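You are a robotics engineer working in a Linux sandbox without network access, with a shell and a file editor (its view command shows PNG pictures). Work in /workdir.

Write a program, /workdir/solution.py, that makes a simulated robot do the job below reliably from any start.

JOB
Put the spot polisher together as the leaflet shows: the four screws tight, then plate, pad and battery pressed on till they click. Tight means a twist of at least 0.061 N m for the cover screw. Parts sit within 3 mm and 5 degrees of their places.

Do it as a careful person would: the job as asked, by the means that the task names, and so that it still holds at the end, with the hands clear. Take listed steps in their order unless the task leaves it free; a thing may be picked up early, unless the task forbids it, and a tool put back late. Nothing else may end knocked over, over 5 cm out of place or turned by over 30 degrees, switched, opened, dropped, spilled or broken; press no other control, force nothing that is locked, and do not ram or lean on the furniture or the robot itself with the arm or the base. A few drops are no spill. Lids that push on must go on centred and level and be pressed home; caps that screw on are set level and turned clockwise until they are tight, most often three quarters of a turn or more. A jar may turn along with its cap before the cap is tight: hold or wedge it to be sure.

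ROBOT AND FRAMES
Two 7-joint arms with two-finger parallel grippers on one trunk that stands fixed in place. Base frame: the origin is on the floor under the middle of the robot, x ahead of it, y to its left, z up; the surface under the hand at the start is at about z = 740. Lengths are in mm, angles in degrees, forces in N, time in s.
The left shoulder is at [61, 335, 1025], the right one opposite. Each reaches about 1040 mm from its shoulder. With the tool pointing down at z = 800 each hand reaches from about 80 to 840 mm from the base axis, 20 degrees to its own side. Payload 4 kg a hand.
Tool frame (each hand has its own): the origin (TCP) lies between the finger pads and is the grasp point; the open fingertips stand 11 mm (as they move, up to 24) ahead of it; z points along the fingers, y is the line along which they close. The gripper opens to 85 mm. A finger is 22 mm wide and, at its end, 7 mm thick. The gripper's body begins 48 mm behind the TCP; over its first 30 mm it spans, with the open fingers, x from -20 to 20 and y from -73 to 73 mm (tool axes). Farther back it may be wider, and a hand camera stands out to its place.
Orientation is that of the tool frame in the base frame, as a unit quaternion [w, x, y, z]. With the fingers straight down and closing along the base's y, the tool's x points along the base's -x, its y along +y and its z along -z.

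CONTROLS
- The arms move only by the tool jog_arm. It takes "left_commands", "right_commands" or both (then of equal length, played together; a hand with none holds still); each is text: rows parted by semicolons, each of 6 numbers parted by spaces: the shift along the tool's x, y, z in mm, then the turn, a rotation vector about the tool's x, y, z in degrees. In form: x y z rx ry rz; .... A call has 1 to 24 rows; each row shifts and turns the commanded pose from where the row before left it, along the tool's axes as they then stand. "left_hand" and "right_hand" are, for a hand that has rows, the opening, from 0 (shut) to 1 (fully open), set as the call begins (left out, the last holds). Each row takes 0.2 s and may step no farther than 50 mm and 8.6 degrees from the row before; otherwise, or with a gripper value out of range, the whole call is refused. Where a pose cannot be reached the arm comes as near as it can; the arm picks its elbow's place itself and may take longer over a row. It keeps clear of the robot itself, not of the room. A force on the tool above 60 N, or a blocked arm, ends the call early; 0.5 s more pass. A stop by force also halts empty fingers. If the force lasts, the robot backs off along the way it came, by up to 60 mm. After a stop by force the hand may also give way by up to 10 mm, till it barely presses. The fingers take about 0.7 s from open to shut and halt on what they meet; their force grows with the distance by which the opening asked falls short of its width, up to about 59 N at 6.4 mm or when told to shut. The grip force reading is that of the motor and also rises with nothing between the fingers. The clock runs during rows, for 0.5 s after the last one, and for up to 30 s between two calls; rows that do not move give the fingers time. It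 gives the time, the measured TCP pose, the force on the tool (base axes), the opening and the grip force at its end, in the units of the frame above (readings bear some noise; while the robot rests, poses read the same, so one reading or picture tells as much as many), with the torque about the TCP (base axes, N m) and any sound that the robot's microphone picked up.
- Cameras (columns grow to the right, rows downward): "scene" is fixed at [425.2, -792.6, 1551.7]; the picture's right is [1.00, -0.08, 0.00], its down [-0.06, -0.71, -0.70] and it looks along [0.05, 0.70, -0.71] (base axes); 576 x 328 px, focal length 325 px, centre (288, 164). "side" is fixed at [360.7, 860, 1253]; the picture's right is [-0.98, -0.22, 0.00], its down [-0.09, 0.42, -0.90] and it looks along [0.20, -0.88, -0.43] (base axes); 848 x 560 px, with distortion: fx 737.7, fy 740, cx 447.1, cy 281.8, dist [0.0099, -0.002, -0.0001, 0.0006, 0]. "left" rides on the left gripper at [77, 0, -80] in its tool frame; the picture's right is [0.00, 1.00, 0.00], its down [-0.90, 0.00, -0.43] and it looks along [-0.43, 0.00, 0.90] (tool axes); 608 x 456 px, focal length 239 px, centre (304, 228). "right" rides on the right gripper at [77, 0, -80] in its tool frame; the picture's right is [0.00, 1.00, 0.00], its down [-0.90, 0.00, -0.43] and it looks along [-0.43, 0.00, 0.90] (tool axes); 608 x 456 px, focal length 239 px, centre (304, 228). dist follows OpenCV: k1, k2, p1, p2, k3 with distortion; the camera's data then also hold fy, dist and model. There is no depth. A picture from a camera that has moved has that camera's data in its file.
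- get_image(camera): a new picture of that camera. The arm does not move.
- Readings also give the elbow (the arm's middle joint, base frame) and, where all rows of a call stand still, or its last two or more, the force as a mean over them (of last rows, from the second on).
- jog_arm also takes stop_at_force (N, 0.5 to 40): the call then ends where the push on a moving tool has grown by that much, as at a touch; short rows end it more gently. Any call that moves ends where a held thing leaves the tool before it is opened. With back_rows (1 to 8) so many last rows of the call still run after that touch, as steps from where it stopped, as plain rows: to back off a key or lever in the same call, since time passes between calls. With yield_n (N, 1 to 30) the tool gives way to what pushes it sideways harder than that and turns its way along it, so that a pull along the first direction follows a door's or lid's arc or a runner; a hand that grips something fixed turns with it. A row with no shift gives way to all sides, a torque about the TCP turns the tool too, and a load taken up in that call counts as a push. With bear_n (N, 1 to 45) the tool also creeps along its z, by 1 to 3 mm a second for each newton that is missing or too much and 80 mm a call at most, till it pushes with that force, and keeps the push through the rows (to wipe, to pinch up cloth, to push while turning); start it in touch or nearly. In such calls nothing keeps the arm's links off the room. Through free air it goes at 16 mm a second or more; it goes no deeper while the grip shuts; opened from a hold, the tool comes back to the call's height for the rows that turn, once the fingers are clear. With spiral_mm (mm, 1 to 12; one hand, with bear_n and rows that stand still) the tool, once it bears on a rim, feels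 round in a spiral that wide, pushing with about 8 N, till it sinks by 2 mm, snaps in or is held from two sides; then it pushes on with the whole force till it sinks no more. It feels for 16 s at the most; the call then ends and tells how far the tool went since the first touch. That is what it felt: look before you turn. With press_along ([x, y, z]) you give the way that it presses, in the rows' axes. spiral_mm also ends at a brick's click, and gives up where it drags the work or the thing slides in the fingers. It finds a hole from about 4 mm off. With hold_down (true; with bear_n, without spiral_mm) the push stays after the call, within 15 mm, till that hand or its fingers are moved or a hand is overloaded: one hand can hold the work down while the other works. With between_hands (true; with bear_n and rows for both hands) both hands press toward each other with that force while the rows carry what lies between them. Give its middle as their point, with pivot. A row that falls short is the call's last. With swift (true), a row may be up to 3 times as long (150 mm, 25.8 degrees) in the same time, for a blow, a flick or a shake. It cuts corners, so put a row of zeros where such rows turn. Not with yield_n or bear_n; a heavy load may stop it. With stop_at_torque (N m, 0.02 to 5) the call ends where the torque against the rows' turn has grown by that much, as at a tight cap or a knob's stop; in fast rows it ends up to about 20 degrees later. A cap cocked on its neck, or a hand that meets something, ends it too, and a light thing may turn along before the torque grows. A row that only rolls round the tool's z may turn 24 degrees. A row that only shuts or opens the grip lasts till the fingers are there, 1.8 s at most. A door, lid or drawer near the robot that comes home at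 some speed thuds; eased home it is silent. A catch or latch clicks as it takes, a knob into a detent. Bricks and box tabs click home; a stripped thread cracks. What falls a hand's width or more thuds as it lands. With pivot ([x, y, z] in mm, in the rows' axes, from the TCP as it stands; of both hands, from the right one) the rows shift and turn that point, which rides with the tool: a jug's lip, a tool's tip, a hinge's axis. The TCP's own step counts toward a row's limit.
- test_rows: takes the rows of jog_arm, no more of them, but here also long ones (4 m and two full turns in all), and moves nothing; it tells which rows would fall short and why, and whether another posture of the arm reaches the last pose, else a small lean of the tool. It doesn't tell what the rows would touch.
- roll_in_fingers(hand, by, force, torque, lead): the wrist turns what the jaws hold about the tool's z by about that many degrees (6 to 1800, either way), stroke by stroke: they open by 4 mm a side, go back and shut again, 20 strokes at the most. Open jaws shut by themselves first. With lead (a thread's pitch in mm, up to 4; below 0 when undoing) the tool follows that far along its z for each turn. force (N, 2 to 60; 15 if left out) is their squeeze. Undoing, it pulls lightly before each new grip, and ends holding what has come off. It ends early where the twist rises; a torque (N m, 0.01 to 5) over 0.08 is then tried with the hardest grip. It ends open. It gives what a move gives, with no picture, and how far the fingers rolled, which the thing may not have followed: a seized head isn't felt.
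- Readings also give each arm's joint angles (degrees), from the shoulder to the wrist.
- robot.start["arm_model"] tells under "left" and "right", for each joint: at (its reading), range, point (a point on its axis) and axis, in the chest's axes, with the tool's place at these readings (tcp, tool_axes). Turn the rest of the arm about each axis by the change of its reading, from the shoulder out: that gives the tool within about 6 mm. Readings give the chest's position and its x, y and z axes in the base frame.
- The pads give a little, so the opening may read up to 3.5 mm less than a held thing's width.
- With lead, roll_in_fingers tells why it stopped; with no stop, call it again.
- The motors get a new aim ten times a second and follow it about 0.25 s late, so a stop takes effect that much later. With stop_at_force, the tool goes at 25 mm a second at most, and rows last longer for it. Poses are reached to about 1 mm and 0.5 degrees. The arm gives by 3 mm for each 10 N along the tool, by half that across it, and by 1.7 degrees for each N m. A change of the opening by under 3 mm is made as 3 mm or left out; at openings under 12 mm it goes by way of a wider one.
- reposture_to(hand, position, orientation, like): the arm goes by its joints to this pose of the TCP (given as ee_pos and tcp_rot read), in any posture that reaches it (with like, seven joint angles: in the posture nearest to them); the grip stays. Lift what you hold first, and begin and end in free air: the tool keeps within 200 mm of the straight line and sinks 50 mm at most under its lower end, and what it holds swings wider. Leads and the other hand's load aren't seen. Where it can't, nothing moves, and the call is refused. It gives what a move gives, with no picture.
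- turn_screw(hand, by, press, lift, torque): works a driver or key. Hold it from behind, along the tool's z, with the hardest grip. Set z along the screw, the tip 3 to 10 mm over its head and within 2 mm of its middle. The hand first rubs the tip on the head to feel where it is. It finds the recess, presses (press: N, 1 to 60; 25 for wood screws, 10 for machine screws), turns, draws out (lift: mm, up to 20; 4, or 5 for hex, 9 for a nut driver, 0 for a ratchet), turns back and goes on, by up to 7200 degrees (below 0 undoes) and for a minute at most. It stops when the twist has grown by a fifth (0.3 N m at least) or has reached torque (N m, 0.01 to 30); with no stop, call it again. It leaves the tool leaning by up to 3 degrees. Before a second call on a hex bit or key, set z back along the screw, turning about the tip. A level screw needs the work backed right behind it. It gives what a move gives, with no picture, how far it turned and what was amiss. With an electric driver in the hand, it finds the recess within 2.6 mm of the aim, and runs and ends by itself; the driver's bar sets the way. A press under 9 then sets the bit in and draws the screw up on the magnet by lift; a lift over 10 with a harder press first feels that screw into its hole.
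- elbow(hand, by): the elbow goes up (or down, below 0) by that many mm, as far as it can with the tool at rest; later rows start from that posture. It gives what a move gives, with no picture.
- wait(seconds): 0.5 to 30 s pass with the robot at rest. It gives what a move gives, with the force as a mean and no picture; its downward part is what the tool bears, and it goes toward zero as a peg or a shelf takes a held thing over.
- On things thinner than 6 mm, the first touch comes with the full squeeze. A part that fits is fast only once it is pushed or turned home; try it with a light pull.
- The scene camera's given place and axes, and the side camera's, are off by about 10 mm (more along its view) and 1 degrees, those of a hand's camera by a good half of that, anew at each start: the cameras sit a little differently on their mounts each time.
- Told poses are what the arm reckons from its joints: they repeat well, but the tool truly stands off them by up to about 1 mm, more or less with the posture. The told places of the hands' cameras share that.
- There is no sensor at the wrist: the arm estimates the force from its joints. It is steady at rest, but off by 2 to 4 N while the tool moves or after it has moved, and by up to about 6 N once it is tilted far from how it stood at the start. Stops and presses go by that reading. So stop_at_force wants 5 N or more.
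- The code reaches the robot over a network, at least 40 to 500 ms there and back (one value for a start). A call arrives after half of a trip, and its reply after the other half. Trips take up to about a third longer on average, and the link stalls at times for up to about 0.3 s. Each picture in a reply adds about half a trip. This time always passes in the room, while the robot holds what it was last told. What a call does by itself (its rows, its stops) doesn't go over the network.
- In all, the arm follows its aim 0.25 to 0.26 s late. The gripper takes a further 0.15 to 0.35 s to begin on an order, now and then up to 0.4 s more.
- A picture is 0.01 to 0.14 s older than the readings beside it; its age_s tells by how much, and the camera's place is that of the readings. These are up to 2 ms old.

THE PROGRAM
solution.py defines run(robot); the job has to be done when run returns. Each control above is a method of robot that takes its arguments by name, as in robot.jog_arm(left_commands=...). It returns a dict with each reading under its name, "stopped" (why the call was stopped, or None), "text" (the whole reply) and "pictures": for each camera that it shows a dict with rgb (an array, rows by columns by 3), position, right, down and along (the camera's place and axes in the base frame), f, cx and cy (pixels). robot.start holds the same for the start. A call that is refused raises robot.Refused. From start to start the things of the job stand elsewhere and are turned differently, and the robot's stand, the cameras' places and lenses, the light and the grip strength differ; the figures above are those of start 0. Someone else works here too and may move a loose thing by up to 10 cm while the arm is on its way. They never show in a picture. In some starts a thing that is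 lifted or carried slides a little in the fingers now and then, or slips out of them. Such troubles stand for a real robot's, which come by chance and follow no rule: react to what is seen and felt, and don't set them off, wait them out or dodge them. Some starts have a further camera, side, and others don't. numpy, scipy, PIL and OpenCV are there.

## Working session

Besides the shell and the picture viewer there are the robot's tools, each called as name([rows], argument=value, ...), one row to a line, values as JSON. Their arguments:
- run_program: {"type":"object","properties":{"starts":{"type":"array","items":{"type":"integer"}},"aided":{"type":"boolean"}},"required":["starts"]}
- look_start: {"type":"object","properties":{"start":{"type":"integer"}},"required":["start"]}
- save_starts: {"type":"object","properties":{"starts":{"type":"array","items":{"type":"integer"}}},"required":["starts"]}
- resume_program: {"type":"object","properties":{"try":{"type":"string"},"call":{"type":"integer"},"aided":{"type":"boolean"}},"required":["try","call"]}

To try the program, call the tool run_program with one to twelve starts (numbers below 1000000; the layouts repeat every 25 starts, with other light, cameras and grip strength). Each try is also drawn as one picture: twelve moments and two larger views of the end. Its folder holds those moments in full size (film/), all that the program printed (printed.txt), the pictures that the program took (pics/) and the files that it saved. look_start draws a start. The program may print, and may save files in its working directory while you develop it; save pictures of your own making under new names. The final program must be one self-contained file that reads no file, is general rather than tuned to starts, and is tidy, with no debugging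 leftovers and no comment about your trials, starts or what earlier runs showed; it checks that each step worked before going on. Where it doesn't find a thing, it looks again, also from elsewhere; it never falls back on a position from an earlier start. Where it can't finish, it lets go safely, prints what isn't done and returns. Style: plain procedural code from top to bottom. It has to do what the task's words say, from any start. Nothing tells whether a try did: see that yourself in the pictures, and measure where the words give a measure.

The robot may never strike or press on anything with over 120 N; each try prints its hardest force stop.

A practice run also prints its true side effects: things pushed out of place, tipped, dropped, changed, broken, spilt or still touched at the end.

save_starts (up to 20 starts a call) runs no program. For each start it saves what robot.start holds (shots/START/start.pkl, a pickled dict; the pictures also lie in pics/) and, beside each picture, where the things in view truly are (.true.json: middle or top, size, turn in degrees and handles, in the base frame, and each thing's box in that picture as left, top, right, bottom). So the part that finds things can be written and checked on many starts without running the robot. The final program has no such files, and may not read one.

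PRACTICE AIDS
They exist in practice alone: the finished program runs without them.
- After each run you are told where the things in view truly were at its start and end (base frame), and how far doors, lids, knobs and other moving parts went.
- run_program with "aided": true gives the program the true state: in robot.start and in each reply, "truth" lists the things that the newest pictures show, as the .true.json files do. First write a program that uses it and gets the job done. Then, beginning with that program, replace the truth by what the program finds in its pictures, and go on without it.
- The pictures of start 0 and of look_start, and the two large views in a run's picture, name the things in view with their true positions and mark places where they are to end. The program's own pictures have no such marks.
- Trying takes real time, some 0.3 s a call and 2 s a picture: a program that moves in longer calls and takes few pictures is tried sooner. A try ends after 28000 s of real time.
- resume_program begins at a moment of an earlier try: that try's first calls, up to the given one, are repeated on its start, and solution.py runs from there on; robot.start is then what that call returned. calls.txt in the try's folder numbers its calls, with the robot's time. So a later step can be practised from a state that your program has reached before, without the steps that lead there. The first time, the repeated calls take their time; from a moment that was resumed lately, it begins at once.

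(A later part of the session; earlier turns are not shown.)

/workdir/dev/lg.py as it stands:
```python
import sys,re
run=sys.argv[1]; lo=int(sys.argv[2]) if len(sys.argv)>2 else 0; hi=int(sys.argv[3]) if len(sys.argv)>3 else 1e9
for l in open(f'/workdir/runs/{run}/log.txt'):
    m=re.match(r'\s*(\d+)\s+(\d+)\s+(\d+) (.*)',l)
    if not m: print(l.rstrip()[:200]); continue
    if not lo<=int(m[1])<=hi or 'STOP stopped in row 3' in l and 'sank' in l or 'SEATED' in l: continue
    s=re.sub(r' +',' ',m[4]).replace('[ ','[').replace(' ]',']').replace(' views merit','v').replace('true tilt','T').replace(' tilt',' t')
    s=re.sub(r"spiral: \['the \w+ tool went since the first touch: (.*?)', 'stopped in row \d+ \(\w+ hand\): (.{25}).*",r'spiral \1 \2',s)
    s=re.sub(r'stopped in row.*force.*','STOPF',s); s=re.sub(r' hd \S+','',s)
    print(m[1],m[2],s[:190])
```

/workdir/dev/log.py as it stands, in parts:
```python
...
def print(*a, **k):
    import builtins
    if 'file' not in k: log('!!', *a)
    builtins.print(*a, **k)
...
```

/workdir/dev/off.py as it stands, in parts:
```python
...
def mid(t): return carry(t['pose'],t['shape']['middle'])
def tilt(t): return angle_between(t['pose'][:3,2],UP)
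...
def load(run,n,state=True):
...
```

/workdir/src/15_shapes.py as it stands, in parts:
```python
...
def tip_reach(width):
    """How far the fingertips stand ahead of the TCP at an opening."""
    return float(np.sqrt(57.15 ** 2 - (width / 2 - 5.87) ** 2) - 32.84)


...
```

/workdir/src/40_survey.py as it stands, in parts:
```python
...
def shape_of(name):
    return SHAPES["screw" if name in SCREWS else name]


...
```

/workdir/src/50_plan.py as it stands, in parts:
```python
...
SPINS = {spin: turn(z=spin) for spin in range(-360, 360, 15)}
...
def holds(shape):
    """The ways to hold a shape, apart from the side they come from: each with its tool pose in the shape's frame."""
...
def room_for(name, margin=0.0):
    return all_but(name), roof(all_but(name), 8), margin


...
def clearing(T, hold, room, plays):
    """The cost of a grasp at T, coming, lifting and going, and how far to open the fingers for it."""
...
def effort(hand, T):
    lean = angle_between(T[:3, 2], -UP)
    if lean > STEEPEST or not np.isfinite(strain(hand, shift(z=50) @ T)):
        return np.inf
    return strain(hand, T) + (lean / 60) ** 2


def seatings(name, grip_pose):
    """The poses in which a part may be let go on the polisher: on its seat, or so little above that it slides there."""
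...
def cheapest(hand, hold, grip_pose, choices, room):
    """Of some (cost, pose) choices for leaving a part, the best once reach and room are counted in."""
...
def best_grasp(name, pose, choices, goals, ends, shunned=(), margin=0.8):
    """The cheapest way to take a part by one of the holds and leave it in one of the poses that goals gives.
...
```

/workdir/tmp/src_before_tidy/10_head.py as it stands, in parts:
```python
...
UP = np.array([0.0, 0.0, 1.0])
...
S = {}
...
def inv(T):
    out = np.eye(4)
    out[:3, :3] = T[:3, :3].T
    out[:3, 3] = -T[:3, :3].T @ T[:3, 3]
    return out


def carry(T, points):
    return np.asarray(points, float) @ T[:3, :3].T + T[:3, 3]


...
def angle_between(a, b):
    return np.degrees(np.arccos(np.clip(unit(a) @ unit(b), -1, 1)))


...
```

```bash
cd /workdir && cat src/60_work.py
```

```text
# ---------------------------------------------------------------- taking and placing

TOUCH = 9.0
ADVANCE = 0.8 / 3


def withdraw(hand, width=None):
    """Opens the fingers if asked, and backs the hand out along them."""
    if width is not None:
        S["held"] = None
        stay(hand, width)
    move(hand, [S["aim"][hand] @ shift(z=-BACK_OFF)], 12, rests=2)
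    resync(hand, where(hand))


def touch_table(hand, thing, T):
    """Rests fingertips that are close above the table on it, which fixes how deep they take a thing that lies there.

    Gives their pose in the thing's frame."""
    height = carry(T, lift(corners(11, 11), tip_reach(8)))[:, 2].min() - S["table"]
    sunk = S["table"] - carry(thing["pose"], thing["shape"]["skin"])[:, 2].min()
    if height + sunk < 1.2 and abs(sunk) < 1.2:
        move(hand, [shift(z=-height - 2.5) @ T], 1.5, rests=2)
        T = shift(z=-height - sunk) @ T
    return inv(thing["pose"]) @ T


def closed_well(grasp):
    """Whether the fingers stand as they should on a part. A soft one that pushes back hard is about to pop out."""
    hand = grasp["hand"]
    if "soft" in shape_of(grasp["name"]):
        return 3 < S["reading"][hand + "_grip_force"] < 18
    return opening(hand) > 3 if "rough" in grasp else -3.5 < opening(hand) - grasp["width"] < 2


def take(grasp):
    name, hand = grasp["name"], grasp["hand"]
    thing = S["things"][name]
    travel(hand, thing["pose"] @ grasp["hold"] @ shift(z=-BACK_OFF), grasp["opening"])
    view, others = look(hand), all_but(name)
    adjust([(view, thing)], [(thing, [0.8, 0.8, 0.2, 0.2, 0.2, 1.5])], others, (3, 2, 1.5))
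    backdrop(view, others)
    evidence = max(merit([view], thing["shape"], thing["pose"]), clarity([view], thing, others))
    if evidence < POOR and len(seen_edges(view, thing, others)) > 30:
        raise Trouble("the %s is no longer where it was" % name)
    T = thing["pose"] @ grasp["hold"]
    move(hand, [T @ shift(z=-20), T], 10, rests=2, stop_at_force=TOUCH)
    short = carry(inv(T), S["aim"][hand][:3, 3])
    if norm(short) > 2:
        withdraw(hand)
        raise Trouble("the fingers met something on their way to the %s" % name)
    T = T @ shift(short[0], 0, short[2])
    hold = touch_table(hand, thing, T) if name in SCREWS else inv(thing["pose"]) @ T
    stay(hand, thing["shape"].get("soft", 0))
    if not closed_well(grasp):
        withdraw(hand, grasp["opening"])
        raise Trouble("the fingers did not close on the %s as they should" % name)
    S["held"] = dict(hand=hand, name=name, hold=hold, width=opening(hand))
    arrive(hand, move(hand, [shift(z=25) @ S["aim"][hand]], 8, rests=1))
    resync(hand, where(hand))


def hover(goal):
    """Brings the held part over its goal, just clear of what is there. Gives the height."""
    hand, name, hold = (S["held"][key] for key in ("hand", "name", "hold"))
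    points = np.vstack([gripper(round(opening(hand)))["skin"], carry(inv(hold), shape_of(name)["skin"])])
    rise = max(12.0, rise_needed(goal @ hold, points, roof(all_but(name), 8)) - 3)
    travel(hand, shift(z=rise) @ goal @ hold)
    return rise


def check_hold():
    """Finds from a picture how the hand stands to the polisher, and how the part sits in the fingers."""
    hand, name, hold = (S["held"][key] for key in ("hand", "name", "hold"))
    view, shape, others, fits = look(hand), shape_of(name), all_but(name), []
    if "soft" in shape:
        return
    starts = [(abs(twist) / 200, inv(hold) @ turn(z=twist)) for twist in (range(-12, 13, 4) if shape["turns"] == 4 else [0])]
    if name not in SCREWS:
        starts += [(0.2, shift(x, 0, z) @ inv(hold)) for x in (-2.5, 0, 2.5) for z in (0, 3)]
    for doubt, pose in starts:
        thing = dict(shape=shape, pose=view["tool"] @ pose, grip=view["tool"] @ shift(z=tip_reach(opening(hand)) - 5))
        adjust([(view, thing)], [(thing, [0.6, 0.2, 0.4, 0.3, 1, 2])], others, (3, 2, 1.5, 1.5))
        fits.append((clarity([view], thing, others) - doubt, thing["pose"]))
    S["held"]["hold"] = inv(max(fits, key=lambda fit: fit[0])[1]) @ view["tool"]


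def lower(goal, rise, further):
    """Lowers the held part to its goal till it touches. Gives how far above the goal it stays."""
    hand, T = S["held"]["hand"], goal @ S["held"]["hold"]
    move(hand, [shift(z=rise - 5) @ T, shift(z=-further) @ T], 10, rests=2, stop_at_force=TOUCH)
    return where(hand)[2, 3] - T[2, 3]


def approach(hand, T, width):
    """Brings the empty fingers just above a pose. Gives the force that the arm reads there, in free air."""
    travel(hand, shift(z=20) @ T, width)
    look(hand)
    return np.array(move(hand, [shift(z=4) @ T], rests=3)[hand + "_mean force"])


def bear_down(hand, T, zero, depth, hardest=52):
    """Pushes straight down from T, harder and harder, till something clicks. Gives the aims on the way."""
    trail = [T, shift(z=-2) @ T]
    while not S["clicked"] and len(trail) < 30:
        reply = jog(hand, trail[-1:] * 3)
        force, astray = reply[hand + "_mean force"] - zero, (where(hand) - T)[:3, 3]
        if reply["stopped"]:
            return [S["aim"][hand]]
        if force[2] > hardest or astray[2] < -depth:
            return trail
        trail.append(shift(*0.12 * force[:2] - 0.6 * astray[:2], -3 if force[2] < hardest - 10 else -1.5) @ trail[-1])
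    return trail[:-1]


def peck(goal, rise):
    """Tries a part on the spots round its seat, without dragging it. Gives whether it went in."""
    hand, name, T = S["held"]["hand"], S["held"]["name"], goal @ S["held"]["hold"]
    entered = T[2, 3] - goal[2, 3] + seats(name)[0][2, 3] + shape_of(name)["entry"]
    for spot in (0, 0), (1.8, 0), (-1.8, 0), (0, 1.6), (0, -1.6), (3.2, 0), (-3.2, 0):
        aim = shift(*carry(turn(z=heading(T[:3, 0])), (*spot, 0))) @ T
        move(hand, [shift(z=rise - 4) @ aim])
        move(hand, [aim], 1.5, rests=2, stop_at_force=TOUCH)
        if where(hand)[2, 3] < entered:
            return True
        arrive(hand, move(hand, [shift(z=rise) @ aim], 10, rests=2))
        look(hand)
    return False


def ease(goal, rise, may_feel):
    """Lowers a part onto its seat, feeling round for it if it catches. Gives whether it got there."""
    hand, shape, T = S["held"]["hand"], shape_of(S["held"]["name"]), goal @ S["held"]["hold"]
    zero = np.array(S["reading"][hand + "_force"])
    high = lower(goal, rise, 0 if "drops" in shape else 2)
    if high > 1.3 and may_feel and "soft" not in shape:
        stay(hand, rows=3, bear_n=8, spiral_mm=3, press_along=(-T[2, :3]).tolist())
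        high = where(hand)[2, 3] - T[2, 3] - 0.5
    if high > 1.3 and not S["clicked"] and "soft" not in shape:
        arrive(hand, move(hand, [shift(z=rise) @ T], 10, rests=2))
        resync(hand, where(hand))
        return False
    if "tippy" in shape:
        bear_down(hand, T, zero, shape["click"] + 2)
        move(hand, [shift(z=where(hand)[2, 3] - T[2, 3] + 1) @ T], 8, rests=1)
    return True


def insert(grasp):
    """Puts the held part on its seat."""
    name, hand, goal = grasp["name"], grasp["hand"], grasp["goal"]
    shape = shape_of(name)
    for may_feel in [False] if "entry" in shape else ["click" not in shape, True]:
        rise = hover(goal)
        check_hold()
        T = goal @ S["held"]["hold"]
        if not np.isfinite(strain(hand, T)) or apart(T, goal @ grasp["hold"])[1] > 15:
            break
        if peck(goal, rise) if "entry" in shape else ease(goal, rise, may_feel):
            sunk = goal[2, 3] - seats(name)[0][2, 3] + S["clicked"] * shape.get("click", 0)
            S["things"][name].update(pose=shift(z=-sunk) @ goal, placed=True)
            return
    raise Trouble("the %s does not go onto its seat" % name)


def set_down(goal, width):
    hand, name = S["held"]["hand"], S["held"]["name"]
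    lower(goal, hover(goal), 1)
    S["things"][name]["pose"] = goal
    withdraw(hand, width)


def unload():
    """Puts down, at a clear spot, a part that could not be seated."""
    if S["held"]:
        hand, name, hold, width = (S["held"][key] for key in ("hand", "name", "hold", "width"))
        span = max(width, shape_of(name)["grips"][0]["width"] * ("soft" in shape_of(name)))
        choices = stagings(name, hold, [(spot, np.zeros(12)) for spot in free_spots(name)])
        choices = [(cost + rise, shift(z=rise) @ P) for cost, P in choices for rise in (0, 2, 6)]
        end = cheapest(hand, dict(span=span, width=width), hold, choices, room_for(name))
        if not np.isfinite(end["cost"]):
            raise Lost("there is nowhere to put the %s down" % name)
        set_down(end["goal"], end["release"])


def shove(hand, start, end):
    travel(hand, shift(z=25) @ start, 0)
    look(hand)
    move(hand, [start], 10, rests=2, stop_at_force=TOUCH)
    if where(hand)[2, 3] < start[2, 3] + 4:
        move(hand, [end], 10, stop_at_force=1.5 * TOUCH)
    move(hand, [shift(z=30) @ S["aim"][hand]], 10, rests=2)
    resync(hand, where(hand))


# ---------------------------------------------------------------- the steps of the job

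def seated(name):
    """Whether a part was seen on its seat. If so, its pose is set to that."""
    thing, shape = S["things"][name], shape_of(name)
    for P in seats(name):
        P = min((P @ turn(z=360 * k / shape["turns"]) for k in range(shape["turns"])), key=lambda Q: apart(Q, thing["pose"])[1])
        across = norm((middle(thing) - carry(P, shape["middle"]))[:2])
        above = carry(thing["pose"], shape["skin"])[:, 2].max() - P[2, 3] - shape["size"][2]
        sinks = shape.get("click", 0) + shape.get("thread", 0)
        aligned = tilt(thing) < 6 and (shape["turns"] > 1 or apart(P, thing["pose"])[1] < 3.5)
        if across < 2.2 and -2 - sinks < above < 1.8 and aligned:
            thing.update(pose=P, placed=True)
            return True
    return False


def mount(name, shunned):
    """Looks at a part and, unless it is seated, does the next thing that brings it there."""
    views = locate(name)
    if seated(name):
        return True
    notice_newcomers(name, views)
    grasp = plan(name, shunned, False)
    drift = next((step for hand, step in shunned[::-1] if hand is None), np.zeros(3))
    push = plan_shove(name, drift) if not grasp and len(shunned) % 4 < 3 else None
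    if push:
        shunned.append((None, unit((push[2] - push[1])[:3, 3])))
        shove(*push)
        return False
    grasp = grasp or plan(name, shunned, True)
    if not grasp:
        shunned.append((None, drift))
        raise Trouble("there is no way to get at the %s" % name)
    shunned.append((grasp["hand"], S["things"][name]["pose"] @ grasp["hold"]))
    S["clicked"] = False
    take(grasp)
    if grasp["final"]:
        insert(grasp)
        withdraw(grasp["hand"], grasp["release"])
    else:
        shunned.clear()
        set_down(grasp["goal"], grasp["release"])
    return False


def stroke(name, height, aside):
    """A hand and its poses for a third of a turn clockwise about a screw, at a height above the cover's underside."""
    place = np.r_[S["things"][name]["pose"][:2, 3], S["things"]["cover"]["pose"][2, 3] + height]
    inward, choices = heading(S["things"]["body"]["pose"][:3, 3] - place), []
    for hand, (facing, side) in itertools.product(HANDS, ((0, -aside), (180, aside))):
        arc = [tool_pose(place, inward + facing + angle) @ shift(x=side) for angle in range(60, -61, -20)]
        choices.append((max(strain(hand, T) for T in arc) - 0.3 * (hand in S["busy"]), hand, arc))
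    return min(choices, key=lambda choice: choice[0])[1:]


def twirl(name, strokes):
    """Turns a screw by the sides of its head. Gives the force of the grip for each stroke that kept it."""
    hand, arc = stroke(name, 6.7 + tip_reach(8), 6)
    travel(hand, shift(z=25) @ arc[3], 14)
    look(hand)
    reply = move(hand, [shift(z=15) @ arc[3], arc[3]], 10, stop_at_force=TOUCH)
    if reply["stopped"] and where(hand)[2, 3] > arc[3][2, 3] + 1.5:
        withdraw(hand)
        raise Trouble("the fingers met something on their way to %s" % name)
    jog(hand, arc[2::-1], swift=True)
    grips = []
    while len(grips) < strokes and not jog(hand, [S["aim"][hand], *arc[1:]], 0, swift=True)["stopped"] and opening(hand) > 6:
        grips.append(S["reading"][hand + "_grip_force"])
        if jog(hand, [S["aim"][hand], *arc[-2::-1]], 13, swift=True)["stopped"]:
            break
        if apart(where(hand), S["aim"][hand])[0] > 1.2:
            resync(hand, where(hand))
            move(hand, arc[:1])
    withdraw(hand, 13)
    return grips


def wring(name):
    """Twists a screw with the shut fingertips bearing on its head, which needs no strong grip."""
    hand, arc = stroke(name, 11 + tip_reach(0), 0)
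    load = bear_down(hand, arc[0], approach(hand, arc[0], 0), 3, 44)[-1] @ inv(arc[0])
    for _ in range(3):
        arrive(hand, move(hand, [load @ arc[0], load @ arc[-1], shift(z=4) @ arc[-1], shift(z=4) @ arc[0]], 8))
    withdraw(hand)


def thread_left(name):
    """How far a screw's head still stands above the cover."""
    thing, others = S["things"][name], all_but(name)
    views = look_around(carry(thing["pose"], [(0, 0, 24)]), name)
    for view in views:
        backdrop(view, others)
    home = thing["pose"].copy()
    home[2, 3] = S["things"]["body"]["pose"][2, 3] + thing["shape"]["seat"][2, 3] - thing["shape"]["thread"]
    poses = np.array([shift(z=rise) @ home for rise in np.arange(-0.5, 8, 0.5)])
    thing["pose"] = poses[np.argmax(glance(views, thing["shape"], poses, 0.5))]
    adjust([(view, thing) for view in views], [(thing, [0.3, 0.3, 1, 0, 0, 0])], others, (2, 1.5, 1.5))
    return thing["pose"][2, 3] - home[2, 3]


def run_down(name, rounds):
    """Turns a screw in till its head is seen to lie on the cover. One that the fingers miss is put in anew."""
    if rounds and not rounds[-1] and not mount(name, []):
        return False
    height = thread_left(name) if rounds and rounds[-1] else shape_of(name)["thread"]
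    if height > 0.5:
        rounds.append(twirl(name, round(height / ADVANCE) + 1))
    return height <= 0.5


def tighten(name, grips):
    """Twists a screw that is down till the fingers have slid round its head for two turns.

    They slide at about 0.003 N m for each newton of their grip, or of their push on the head."""
    grips += twirl(name, 6 - len(grips))
    if len(grips) == 6 and min(grips[3:]) < 44:
        wring(name)
    return len(grips) == 6


def press(name, shunned):
    """Presses a seated part down with the fingertips, harder and harder, till it clicks."""
    if S["clicked"]:
        return mount(name, shunned) and S["clicked"]
    if shunned and not mount(name, shunned):
        return False
    thing = S["things"][name]
    width, top = thing["shape"]["press"]
    place = carry(thing["pose"], (0, 0, top + tip_reach(width)))
    choices = [(hand, tool_pose(place, yaw)) for hand in HANDS for yaw in range(-90, 91, 30)]
    hand, T = min(choices, key=lambda choice: strain(*choice))
    trail = bear_down(hand, T, approach(hand, T, width), thing["shape"]["click"] + 6)
    move(hand, [*trail[::-2], shift(z=25) @ T], rests=2)
    resync(hand, where(hand))
    shunned.append((hand, T))
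    return False


def persist(step, name, tries):
    """Repeats a step till it has checked out."""
    notes = []
    for _ in range(tries):
        try:
            unload()
            if step(name, notes):
                return
        except Trouble as trouble:
            print("%s; trying again" % trouble)
    raise Lost("the work on the %s does not check out" % name)


def look_over(_, views):
    S["things"].clear()
    views += survey(950 - 3 * len(views) % 40, 5 * len(views) % 50)
    calibrate(S["first views"] + views)
    take_stock(S["first views"] + views, EASIEST_FIRST)
    return True


def begin(robot):
    S.clear()
    S.update(robot=robot, reading=dict(robot.start), rng=np.random.default_rng(0), table=740.0, things={}, missed=[],
             held=None, clicked=False, busy=set(HANDS), offset={hand: np.zeros(3) for hand in HANDS},
             shoulder={hand: np.array([61.0, 335.0 * SIDE[hand], 1025.0]) for hand in HANDS})
    pictures = robot.start["pictures"]
    S["aim"] = {hand: where(hand) for hand in HANDS}
    S["lens"] = {hand: dict(pose=inv(where(hand) @ MOUNT) @ told_pose(pictures[hand])) for hand in HANDS}
    S["first views"] = [develop(hand, pictures[hand], where(hand), opening(hand)) for hand in HANDS]


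def finish():
    """Leaves nothing in the fingers and both hands clear of the work."""
    for _ in range(3):
        try:
            unload()
            for hand in HANDS:
                travel(hand, PARKING[hand], 85)
            return
        except (Trouble, Lost) as trouble:
            print(trouble)


STEPS = [(look_over, "table", 3), *((mount, name, 14) for name in ("red bearing", "spindle", "cover", *SCREWS)),
         *((step, name, 10) for step in (run_down, tighten) for name in SCREWS),
         *((mount, name, 14) for name in ("blue bearing", "spacer", "counterweight", "shroud")),
         *((step, name, tries) for name in ("plate", "pad", "battery") for step, tries in ((mount, 14), (press, 8)))]


def run(robot):
    begin(robot)
    for number, step in enumerate(STEPS):
        try:
            persist(*step)
        except Lost as reason:
            undone = ["%s %s" % (left.__name__.replace("_", " "), name) for left, name, _ in STEPS[number:]]
            print("Stopped: %s. Not done: %s." % (reason, ", ".join(undone)))
            break
    else:
        print("The spot polisher is assembled.")
    finish()
```

```bash
cd /workdir && cat dev/log.py && cat dev/off.py && python3 dev/lg.py 037_start147 | head -60
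```

```text
# ================================================================ development logging
import pickle, os, time, traceback
np.set_printoptions(precision=1, suppress=True, linewidth=200)
D = dict(n=0, clock=0, truth=[], t0=time.time(), views=[], last={})
TRUE = {'red bearing': 'small red bearing', 'spindle': 'spindle gear', 'cover': 'gear cover', 'blue bearing': 'large blue bearing', 'spacer': 'spindle spacer',
        'counterweight': 'brass counterweight', 'shroud': 'head shroud', 'plate': 'backing plate', 'pad': 'spot pad', 'battery': 'slim battery pack'}
def log(*a): print('%4d %4.0f %4.0f' % (D['n'], D['clock'], time.time() - D['t0']), *a, file=open('log.txt', 'a'))
class Proxy:
    def __init__(self, robot): self.robot, self.start, self.Refused = robot, robot.start, robot.Refused
    def __getattr__(self, name):
        def f(**args):
            r = getattr(self.robot, name)(**args); D['n'] += 1; D['clock'] = r.get('clock', D['clock']); D['last'] = r
            if name == 'get_image' and D['clock'] > D.get('deadline', 1e9): D['deadline'] = 1e9; raise Lost('dev timeout')
            if r.get('truth') is not None and name == 'get_image': D['truth'] = r['truth']
            if name == 'jog_arm':
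                h = 'left' if 'left_commands' in args else 'right'; rows = np.array([x.split() for x in args[h + '_commands'].split(';')], float)
                print(D['n'], h, len(rows), rows.sum(0), {k: v for k, v in args.items() if 'commands' not in k}, 'aim0', S['aim'][h][:3, 3], '->', S['offset'][h] + r[h + '_ee_pos'], 'F', r[h + '_force'], 'w', r[h + '_grip_width'], r[h + '_grip_force'],
                      'J', np.round(r[h + '_joint angles']), (r['stopped'] or '')[:70], file=open('jogs.txt', 'a'))
            if name == 'reposture_to': log('      REPOSTURE', args['hand'], r['stopped'])
            if r.get('heard'): log('      heard', r['heard'])
            if r.get('stopped') and 'stop_at_force' not in args: log('      STOP', r['stopped'][:150])
            if 'out of reach' in r['text']: log('      REACH')
            if 'spiral_mm' in args: log('      spiral:', [l for l in r['text'].split('\n') if not l.startswith(('left', 'right', 'chest', 'clock', 'truth'))][:3])
            return r
        return f
def box_middle(thing):
    p = carry(thing['pose'], thing['shape']['skin']); return (p.min(0) + p.max(0)) / 2
def versus(name, thing):
    c = box_middle(thing); T = [t for t in D['truth'] if t['name'] == TRUE.get(name, 'cover screw')]
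    s = '%s tilt %.1f hd %.0f yaw %.1f' % (c, tilt(thing), heading(thing['pose'][:3, 2]), heading(thing['pose'][:3, 0]))
    if T:
        t = min(T, key=lambda t: norm(np.array(t['centre']) - c)); s += ' | err %s true tilt %s yaw %s' % (c - t['centre'], t['tilt'], t['yaw'])
    return s
def after(fn):
    def deco(hook):
        old = globals()[fn]
        def new(*a, **k):
            t = time.time(); r = old(*a, **k); D['dt'] = time.time() - t; hook(r, *a, **k); return r
        new.__name__ = fn; globals()[fn] = new
        for i, s in enumerate(STEPS):
            if s[0] is old: STEPS[i] = (new, *s[1:])
    return deco
def state():
    return dict({k: S[k] for k in ('table', 'clicked', 'held', 'busy', 'offset', 'lens', 'aim', 'reading')},
                things={k: t['pose'] for k, t in S['things'].items()}, call=D['n'])
@after('look')
def _(v, hand): pickle.dump(dict(state(), hand=hand, width=v['width'], pose=v['pose'], tool=v['tool'], f=v['f'], centre=v['centre'], truth=D['truth']), open('v%04d.pkl' % D['n'], 'wb'))
@after('take_stock')
def _(r, views, names, least=0):
    log('stock', 'table %.1f' % S['table'], 'H', S['things']['body']['pose'][:3, 3], 'missing', [n for n in names if n not in S['things']],
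        ' '.join('%.2f' % S['things'][n]['merit'] for n in names if n in S['things']), '%.0fs' % D['dt'])
@after('recognise')
def _(r, name, views, known): log('  seen', name, '%d views' % len(views), r and 'merit %.2f %s' % (r['merit'], versus(name, r)), '%.0fs' % D['dt'])
@after('seated')
def _(r, name): r and log('  SEATED', name)
@after('plan')
def _(p, name, shunned, bold):
    if not p: return log('  no plan')
    x = S['things'][name]; G = p['hold']; c = carry(inv(G), [0, 0, 20.5] if name in SCREWS else x['shape']['middle'])
    log('  plan %s%s w%.0f pitch%.0f lean%.0f x%.1f d%.1f o%.0f/%.0f c%.1f' % (p['hand'], '' if p['final'] else ' CLAMP' if 'rough' in p else ' STAGE', p['width'], np.degrees(np.arctan2(G[2, 0], -G[2, 2])),
        angle_between((x['pose'] @ G)[:3, 2], -UP), c[0], tip_reach(p['width']) - c[2], p['opening'], p['release'], p['cost']), p['goal'][:3, 3], '%.0fs' % D['dt'])
@after('shove')
def _(r, hand, a, b): log('  shoved', hand, a[:3, 3], b[:3, 3], S['aim'][hand][:3, 3])
@after('merit')
def _(r, *a): D['merit'] = r
@after('take')
def _(r, g): log('  took merit %.2f' % D['merit'], 'w', opening(g['hand']), 'g', S['reading'][g['hand'] + '_grip_force'], 'short', (inv(g['hold']) @ S['held']['hold'])[:3, 3], 'offset', S['offset'][g['hand']])
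_check_hold = check_hold
def check_hold():
    old = S['held']['hold']
    try: _check_hold()
    finally:
        h = S['held']; d = inv(h['hold']) @ old; x = dict(shape=shape_of(h['name']), pose=S['aim'][h['hand']] @ inv(h['hold'])); m = carry(inv(old), x['shape']['middle'])
        log('  hold', 'slid', carry(d, m) - m, rotvec(d), 'w', opening(h['hand']), 'g', S['reading'][h['hand'] + '_grip_force'], 'offset', S['offset'][h['hand']], versus(h['name'], x))
@after('lower')
def _(r, goal, rise, further):
    h = S['held']['hand']; log('  lower from %.0f high %.1f' % (rise, r), (where(h) - goal @ S['held']['hold'])[:2, 3], 'F', D['last'][h + '_force'], (D['last']['stopped'] or '')[:50])
@after('touch_table')
def _(r, hand, x, T): log('  touch planned %.1f' % (T - x['pose'] @ r)[2, 3], 'found', (where(hand) - x['pose'] @ r)[:3, 3], 'F', D['last'][hand + '_force'], 'offset', S['offset'][hand])
@after('peck')
def _(r, goal, rise): log('  pecked', r)
@after('move')
def _(r, hand, targets, stride=45, *a, **k):
    if stride == 1.5 and k.get('stop_at_force'): log('   peck high %.1f' % (where(hand) - targets[0])[2, 3], targets[0][:3, 3], (where(hand) - targets[0])[:2, 3], 'F', r[hand + '_force'], 'w', opening(hand), 'STOPF' * bool(r['stopped']))
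@after('thread_left')
def _(r, name): log('  thread left %.2f' % r, versus(name, S['things'][name]))
@after('twirl')
def _(r, name, n): log('  twirled', len(r), 'of', n, 'grips', r and (min(r), max(r)), truth_yaw(name))
@after('wring')
def _(r, name): log('  wrung', truth_yaw(name))
def truth_yaw(name):
    return [t['yaw'] for t in D['truth'] if t['name'] == 'cover screw' and norm((t['centre'] - middle(S['things'][name]))[:2]) < 5]
@after('jog')
def _(r, hand, poses, *a, **k):
    if any(f.name == 'bear_down' for f in traceback.extract_stack()[-4:-2]):
        log('    press aim', S['aim'][hand][:3, 3], 'at', where(hand)[:3, 3], 'F', r.get(hand + '_mean force'))
def print(*a, **k):
    import builtins
    if 'file' not in k: log('!!', *a)
    builtins.print(*a, **k)
_persist = persist
def persist(step, name, tries):
    log('==', step.__name__, name); pickle.dump(dict(state(), left=len(STEPS) - [s[:2] for s in STEPS].index((step, name))), open('s%04d.pkl' % D['n'], 'wb'))
    D['deadline'] = D['clock'] + (LIMIT if D['clock'] else 1e9); _persist(step, name, tries); D['deadline'] = 1e9
_run, _begin = run, begin
def begin(robot):
    if not RESUME: return _begin(robot)
    d = pickle.load(open('/workdir/runs/' + RESUME, 'rb'))
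    S.update(d, missed=[], robot=robot, rng=np.random.default_rng(0), shoulder={h: np.array([61.0, 335.0 * SIDE[h], 1025.0]) for h in HANDS},
             things={k: dict(shape=shape_of(k), pose=p) for k, p in d['things'].items()})
    robot.start = dict(pickle.load(open('/workdir/shots/%d/start.pkl' % (int(RESUME.split('/')[0].split('start')[1]) % 25), 'rb')), **robot.start)
    if any(norm(np.array(robot.start[h + '_ee_pos']) - S['reading'][h + '_ee_pos']) > 3 for h in HANDS):
        S['reading'] = dict(robot.start); S['aim'] = {h: where(h) for h in HANDS}; S['busy'] = set(HANDS)
    D['n'] = d['call']; line = [l for l in open('/workdir/runs/' + RESUME.split('/')[0] + '/log.txt') if ' == ' in l and int(l.split()[0]) == d['call']][-1]
    del STEPS[:['%s %s' % (s[0].__name__, s[1]) for s in STEPS].index(line.split(' == ')[1].strip())]
    if UNTIL: del STEPS[[s[1] for s in STEPS].index(UNTIL):]
def run(robot):
    if UNTIL and not RESUME: del STEPS[[s[1] for s in STEPS].index(UNTIL):]
    if SKIP: STEPS[:] = [s for s in STEPS if s[0].__name__ not in SKIP and s[1].replace(' ', '') not in SKIP]
    try: _run(Proxy(robot))
    except Exception: log(traceback.format_exc()); raise
import sys,glob,pickle,time,os
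sys.path.insert(0,'/workdir/dev')
from PIL import Image, ImageDraw
for _p in sorted(glob.glob('/workdir/src/*.py')): exec(compile(open(_p).read(),_p,'exec'))
from an import montage
np.set_printoptions(precision=2,suppress=True,linewidth=170)
NAMES={'small red bearing':'red bearing','spindle gear':'spindle','gear cover':'cover','cover screw':'screw','large blue bearing':'blue bearing','spindle spacer':'spacer','brass counterweight':'counterweight','head shroud':'shroud','backing plate':'plate','spot pad':'pad','slim battery pack':'battery'}
def reset():
    S.clear(); M=shift(77,0,-80); M[:3,:3]=np.array([[0,1,0],[-0.9026,0,-0.4305],[-0.4305,0,0.9026]]).T
    S.update(offset={h:np.zeros(3) for h in HANDS},clicked=False,missed=[],bias={h:np.zeros(3) for h in HANDS},lens={h:dict(pose=np.eye(4)) for h in HANDS},things={},table=740.,rng=np.random.default_rng(0),shoulder={h:np.array([61,335.*SIDE[h],1025]) for h in HANDS})
def mk(o):
    p=dict(o['pic'])
    if p['rgb'].ndim<3: p['rgb']=cv2.imdecode(p['rgb'],1)
    v=develop(o['hand'],p,o['tool'],o['width']); v['rgb']=p['rgb']; v['truth']=o.get('truth'); v['read']=o['tool']; return v
def lviews(run,name):
    O=pickle.load(open(f'/workdir/runs/{run}/{name}.pkl','rb'))
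    if name=='survey':
        for o in O[:2]: S['bias'][o['hand']]=(told_pose(o['pic'])@inv(MOUNT))[:3,3]-o['tool'][:3,3]
    return [mk(o) for o in O]
def truth(start):
    out={}
    for f in glob.glob(f'/workdir/shots/{start%25}/pics/*.true.json'):
        import json
        j=json.load(open(f))
        for t in (j if isinstance(j,list) else j.get('things',j)): out[(t['name'],tuple(t['centre']))]=t
    return list(out.values())
def overlay(v,things,s=3,crop=None,pad=10,others=(),size=450):
    U=[project(v,carry(t['pose'],seen_edges(v,t,[o for o in others if o is not t])[:,:3])) for t in things]
    u=np.vstack(U)
    if len(u)==0: return Image.new('RGB',(10,10))
    if crop is None: lo=np.floor(u.min(0)-pad).astype(int);hi=np.ceil(u.max(0)+pad).astype(int)
    else: lo,hi=np.array(crop[:2]),np.array(crop[2:])
    s=min(s,size/max(hi-lo))
    im=Image.fromarray(v['rgb']).crop((*lo,*hi));im=im.resize((int(im.width*s),int(im.height*s)),Image.BICUBIC);d=ImageDraw.Draw(im)
    for a,b in (u-lo+.5)*s: d.point((a,b),fill=(255,0,0)); d.point((a+1,b),fill=(0,255,0)); d.point((a,b+1),fill=(0,255,255))
    return im

RUNS=['008_start%d'%k for k in (0,1,4,5,6,7,9,14,17,18,20,22)]
def truths(V):
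    out={}
    for v in V:
        for t in v['truth'] or []: out[(t['name'],)+tuple(np.round(np.array(t['centre'])/ (1 if t['name']=='cover screw' else 1e4)))]=t
    return list(out.values())
def true_fixture(T):
    H=np.array([t['centre'] for t in T if t['name']=='tee hex key'][0])+[-25,435,0]; H[2]=740
    return {k:dict(shape=SHAPES[k],pose=shift(*H+d)) for k,d in (('body',[0,0,0]),('key stand',[0,-390,0]),('block',[130,-350,0]))}
def mid(t): return carry(t['pose'],t['shape']['middle'])
def tilt(t): return angle_between(t['pose'][:3,2],UP)
def restore(run):
    reset(); V=lviews(run,'survey'); d=pickle.load(open(f'/workdir/tmp/{run}.pkl','rb'))
    for h in HANDS: S['lens'][h]['pose']=d['lens'][h]
    for v,p in zip(V,d['views']): v['pose']=p
    S['table']=d['table']; S['things']={k:dict(shape=shape_of(k),pose=p) for k,p in d['things'].items()}
    return V
def best_views(V,x,n=2):
    sc=[len(seen_edges(v,x,[t for t in S['things'].values() if t is not x]))/norm(camera(v)[:3,3]-mid(x))**2 for v in V]
    return [V[i] for i in np.argsort(sc)[::-1][:n]]
def load(run,n,state=True):
    d=pickle.load(open(f'/workdir/runs/{run}/v{n:04d}.pkl','rb'))
    if state:
        reset(); S.update({k:d[k] for k in ('table','held','offset','lens','aim','reading','busy')}); S['things']={k:dict(shape=shape_of(k),pose=p) for k,p in d['things'].items()}
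    fs=sorted((f for f in glob.glob(f'/workdir/runs/{run}/pics/*.png') if '/000_' not in f),key=lambda f:int(os.path.basename(f).split('_')[0]))
    k=len(fs)-len(numbers(run)); f=fs[(k if k>2 else 0)+numbers(run).index(n)]; assert d['hand'] in f[-10:]
    rgb=np.array(Image.open(f).convert('RGB')); P=d['pose']
    v=develop(d['hand'],dict(rgb=rgb,position=P[:3,3],right=P[:3,0],down=P[:3,1],along=P[:3,2],f=d['f'],cx=d['centre'][0]+.5,cy=d['centre'][1]+.5),d['tool'],d['width'])
    v['pose']=P; v['tool']=v['gripper']['pose']=d['tool']; v['rgb']=rgb; v['truth']=d['truth']; v['n']=n; v['held']=d['held']; v['things']=d['things']
    return v
def numbers(run): return sorted(int(f[-8:-4]) for f in glob.glob(f'/workdir/runs/{run}/v[0-9]*.pkl'))
def before(run,n,k=3):
    N=[m for m in numbers(run) if m<=n][-k:]; return [load(run,m) for m in N]
def sheet(ims,cols,path='/workdir/tmp/a.png'):
    w=max(i.width for i in ims)+4; h=max(i.height for i in ims)+4; M=Image.new('RGB',(w*cols,h*((len(ims)+cols-1)//cols)))
    for k,i in enumerate(ims): M.paste(i,(k%cols*w,k//cols*h))
    M.save(path)
def crop(v,point,r=60,s=3,things=(),others=()):
    u=np.round(project(v,np.array(point,float))).astype(int); im=Image.fromarray(v['rgb']).crop((u[0]-r,u[1]-r,u[0]+r,u[1]+r)).resize((int(2*r*s),)*2,Image.BICUBIC); d=ImageDraw.Draw(im)
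    for t in things:
        for a,b in (project(v,carry(t['pose'],seen_edges(v,t,[o for o in others if o is not t])[:,:3]))-u+r+.5)*s: d.point((a,b),fill=(255,0,0)); d.point((a+1,b),fill=(255,0,0))
    return im
PICOFF=2
0 0 == look_over table
28 54 stock table 740.3 H [580.1 39.4 740.3] missing ['screw 4'] 0.84 0.77 0.67 0.79 0.74 0.74 0.78 0.74 0.72 0.78 0.67 0.66 0.66 55s
28 54 == mount red bearing
37 100  seen red bearing 3v 0.76 [758.9 132.9 745.9] t 0.0 yaw -133.4 | err [-0.1 -0.1 -0.1] T 0 yaw 58.0 3s
37 100  plan left STAGE w19 pitch10 lean10 x-0.3 d2.9 o39/31 c8.0 [440. -50. 740.8] 34s
42 140  took merit 0.63 w 17.9 g 51.4 short [0. -0. -0.] offset [-0.6 0.2 0.4]
43 143  STOP stopped in row 14 (left hand): the held thing left the tool; the commanded pose is now the measured one
43 143 !! the red bearing slipped out; trying again
52 157  seen red bearing 3v 0.03 [441.7 -48.4 746.2] t 0.0 yaw -120.2 1s
78 204 stock table 740.3 H [580.1 39.4 740.3] missing ['red bearing'] 3s
84 218 stock table 740.3 H [580.1 39.4 740.3] missing ['red bearing'] 1s
93 238 stock table 740.3 H [580.1 39.4 740.3] missing ['red bearing'] 2s
101 251 stock table 740.3 H [580.1 39.4 740.3] missing ['red bearing'] 2s
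109 269 stock table 740.3 H [580.1 39.4 740.3] missing ['red bearing'] 2s
116 282 stock table 740.3 H [580.1 39.4 740.3] missing ['red bearing'] 1s
124 295 stock table 740.3 H [580.1 39.4 740.3] missing ['red bearing'] 1s
133 314 stock table 740.3 H [580.1 39.4 740.3] missing ['red bearing'] 2s
159 361 stock table 740.3 H [580.1 39.4 740.3] missing ['red bearing'] 3s
185 409 stock table 740.3 H [580.1 39.4 740.3] missing ['red bearing'] 4s
191 423 stock table 740.3 H [580.1 39.4 740.3] missing ['red bearing'] 1s
200 441 stock table 740.3 H [580.1 39.4 740.3] missing ['red bearing'] 2s
208 455 stock table 740.3 H [580.1 39.4 740.3] missing [] 0.35 1s
216 468  seen red bearing 3v 0.35 [803.2 2.7 816.2] t 89.9 yaw 118.9 2s
224 481  seen red bearing 3v 0.18 [813.5 2.4 762.1] t 0.7 yaw -21.7 3s
232 500 stock table 740.3 H [580.1 39.4 740.3] missing ['red bearing'] 2s
239 513 stock table 740.3 H [580.1 39.4 740.3] missing ['red bearing'] 2s
247 527 stock table 740.3 H [580.1 39.4 740.3] missing ['red bearing'] 2s
256 546 stock table 740.3 H [580.1 39.4 740.3] missing ['red bearing'] 1s
282 593 stock table 740.3 H [580.1 39.4 740.3] missing ['red bearing'] 3s
282 593 !! Stopped: the red bearing is nowhere to be seen. Not done: mount red bearing, mount spindle, mount cover, mount screw 1, mount screw 2, mount screw 3, mount screw 4, run down screw 1, run 
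```

```bash
cd /workdir && cat dev/build.py; ls runs | tail -8; ls runs/037_start147 | head -50; cat tmp/top.py
```

```text
# usage: build.py [final] | [resume=RUN/sNNNN.pkl] [until=NAME] [extra dev files]
import sys,glob
a=dict(x.split('=') for x in sys.argv[1:] if '=' in x)
parts=sorted(glob.glob('/workdir/src/*.py'))+([] if 'final' in sys.argv else ['/workdir/dev/log.py'])+['/workdir/'+x for x in sys.argv[1:] if x.endswith('.py')]
s=''.join(open(p).read() for p in parts)
if 'final' not in sys.argv: s+='\nRESUME,UNTIL,LIMIT,SKIP=%r,%r,%s,%r\n'%(a.get('resume'),a.get('until'),a.get('limit',400),a.get('skip','').split(','))
compile(s,'solution.py','exec'); open('/workdir/solution.py','w').write(s)
036_start126
036_start131
036_start136
036_start141
037_start130
037_start134
037_start137
037_start147
calls.txt
film
film.png
jogs.txt
log.txt
pics
printed.txt
s0000.pkl
s0028.pkl
solution.py
v0005.pkl
v0007.pkl
v0009.pkl
v0011.pkl
v0013.pkl
v0015.pkl
v0018.pkl
v0020.pkl
v0022.pkl
v0024.pkl
v0026.pkl
v0028.pkl
v0031.pkl
v0034.pkl
v0037.pkl
v0039.pkl
v0046.pkl
v0049.pkl
v0052.pkl
v0055.pkl
v0057.pkl
v0059.pkl
v0061.pkl
v0063.pkl
v0065.pkl
v0068.pkl
v0070.pkl
v0072.pkl
v0074.pkl
v0076.pkl
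v0078.pkl
v0080.pkl
v0082.pkl
v0084.pkl
v0087.pkl
v0090.pkl
v0093.pkl
v0096.pkl
v0098.pkl
v0101.pkl
exec(open('dev/off.py').read())
ims=[]
for run in ('037_start147','037_start130','037_start134','037_start137'):
    N=numbers(run); N=N[12:24+30] if run.endswith('147') else N[:12]
    X,Y=np.meshgrid(np.arange(1150,150,-2.5),np.arange(800,-800,-2.5),indexing='ij'); P=np.dstack([X,Y,np.full(X.shape,740.)])
    best=np.full(X.shape,1e9); out=np.zeros((*X.shape,3),np.uint8)
    L=load(run,numbers(run)[14]); lens=S['lens']
    for n in N:
        v=load(run,n); S['lens']=lens; backdrop(v,[]); loc=carry(inv(camera(v)),P); uv=pixels(v,loc); ok=in_frame(v,uv)&(loc[...,2]>30)
        u=np.where(ok[...,None],uv,0).round().astype(int); ok&=(v['depth'][u[...,1],u[...,0]]>0)&(u[...,1]<400)
        d=np.where(ok,norm(P[...,:2]-camera(v)[:2,3]),1e9); m=d<best; best[m]=d[m]; out[m]=v['rgb'][u[...,1],u[...,0]][m]
    im=Image.fromarray(out); dr=ImageDraw.Draw(im)
    f=lambda x,y:((800-y)/2.5,(1150-x)/2.5)
    dr.rectangle([*f(960,540),*f(320,-540)],outline=(255,0,0))
    for x in (200,250,1000,1050): dr.line([*f(x,30),*f(x,-30)],fill=(0,0,255)); dr.text(f(x+12,-35),str(x),fill=(0,0,255))
    for y in (600,700,-600,-700): dr.line([*f(620,y),*f(680,y)],fill=(0,0,255))
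    ims.append(im)
sheet(ims,2)
```

```bash
cd /workdir && cat > tmp/why.py <<'E'
exec(open('dev/off.py').read())
v=load('037_start147',37)
d=pickle.load(open('runs/037_start147/v0039.pkl','rb')); S['things']={k:dict(shape=shape_of(k),pose=p) for k,p in d['things'].items()}
for k,t in S['things'].items(): print(k, mid(t), round(tilt(t)))
name='red bearing'; thing=S['things'][name]; ends={}
t=time.time(); g=best_grasp(name, thing['pose'], holds(thing['shape']), seatings, ends); print(g['cost'], g.get('hand'), time.time()-t)
print(sorted((round(e['cost'],1),k[0]) for k,e in ends.items())[:20])
for h in holds(thing['shape'])[:3]: print(h['cost'])
if np.isfinite(g['cost']):
    T=thing['pose']@g['hold']; print('lean',angle_between(T[:3,2],-UP),'eff',effort(g['hand'],T), clearing(T,g,room_for(name,.8),(20,12,6)))
E
python3 tmp/why.py
```

```text
body [580.08 -67.57 773.29] 0
key stand [ 579.74 -350.51  795.37] 0
block [ 709.74 -310.63  751.27] 0
leaflet [930.76  13.6  878.8 ] 30
pad [ 455.49 -138.68  751.2 ] 0
shroud [598.75 295.38 761.45] 0
battery [ 579.64 -495.42  769.6 ] 0
plate [694.55 -82.32 756.12] 0
counterweight [528.99 203.59 746.1 ] 0
cover [676.49 130.39 750.72] 0
blue bearing [475.92  15.66 747.27] 0
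spindle [795.39  11.17 779.89] 0
spacer [ 804.91 -201.98  744.61] 0
screw 1 [ 759.51 -185.72  743.76] 84
screw 2 [736.6  -13.75 743.85] 84
screw 3 [ 809.51 -272.2   743.83] 84
red bearing [758.93 132.91 745.9 ] 0
inf None 6.239805221557617
[(inf, 'left'), (inf, 'left'), (inf, 'left'), (inf, 'left'), (inf, 'left'), (inf, 'left'), (inf, 'left'), (inf, 'left'), (inf, 'left'), (inf, 'left'), (inf, 'left'), (inf, 'left'), (inf, 'left'), (inf, 'left'), (inf, 'left'), (inf, 'left'), (inf, 'left'), (inf, 'left'), (inf, 'left'), (inf, 'left')]
2.8256979405034324
2.665345466801483
2.534927536231884
```

```bash
cd /workdir && cat >> tmp/why.py <<'E'
print(len(ends), len(holds(thing['shape'])))
H={id(h):h for h in holds(thing['shape'])}
def desc(h):
    G=h['pose']; c=carry(inv(G),thing['shape']['middle']); return 'pitch %.0f x %.1f d %.1f c %.1f'%(np.degrees(np.arctan2(G[2,0],-G[2,2])),c[0],tip_reach(19)-c[2],h['cost'])
room=room_for(name)
ok=[]
for h in sorted(H.values(),key=lambda h:h['cost']):
    e=cheapest('left',h,h['pose'],seatings(name,h['pose']),room)
    if np.isfinite(e['cost']): ok.append(h); print(desc(h),'end',round(e['cost'],1), ('left',id(h),0) in ends)
for h in ok[:4]:
    print([ (round(effort('left',T),1), round(clearing(T,h,(*room[:2],.8),(20,12,6))[0],1)) for T in [thing['pose']@SPINS[s]@h['pose'] for s in range(0,360,45)]])
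E
python3 tmp/why.py | tail -30
```

```text
body [580.08 -67.57 773.29] 0
key stand [ 579.74 -350.51  795.37] 0
block [ 709.74 -310.63  751.27] 0
leaflet [930.76  13.6  878.8 ] 30
pad [ 455.49 -138.68  751.2 ] 0
shroud [598.75 295.38 761.45] 0
battery [ 579.64 -495.42  769.6 ] 0
plate [694.55 -82.32 756.12] 0
counterweight [528.99 203.59 746.1 ] 0
cover [676.49 130.39 750.72] 0
blue bearing [475.92  15.66 747.27] 0
spindle [795.39  11.17 779.89] 0
spacer [ 804.91 -201.98  744.61] 0
screw 1 [ 759.51 -185.72  743.76] 84
screw 2 [736.6  -13.75 743.85] 84
screw 3 [ 809.51 -272.2   743.83] 84
red bearing [758.93 132.91 745.9 ] 0
inf None 6.637921571731567
[(inf, 'left'), (inf, 'left'), (inf, 'left'), (inf, 'left'), (inf, 'left'), (inf, 'left'), (inf, 'left'), (inf, 'left'), (inf, 'left'), (inf, 'left'), (inf, 'left'), (inf, 'left'), (inf, 'left'), (inf, 'left'), (inf, 'left'), (inf, 'left'), (inf, 'left'), (inf, 'left'), (inf, 'left'), (inf, 'left')]
2.8256979405034324
2.665345466801483
2.534927536231884
186 1234
pitch 0 x 0.0 d 1.4 c 1.7 end 3.6 False
pitch 0 x 0.0 d 0.4 c 2.0 end 2.8 False
pitch 0 x 0.0 d -0.6 c 2.5 end 2.6 False
[(inf, 0.2), (inf, 0.2), (inf, 0.2), (inf, 0.2), (inf, 0.2), (inf, 0.2), (inf, 0.2), (inf, 0.2)]
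[(inf, 0.2), (inf, 0.2), (inf, 0.2), (inf, 0.2), (inf, 0.2), (inf, 0.2), (inf, 0.2), (inf, 0.2)]
[(inf, 0.2), (inf, 0.2), (inf, 0.2), (inf, 0.2), (inf, 0.2), (inf, 0.2), (inf, 0.2), (inf, 0.2)]
```

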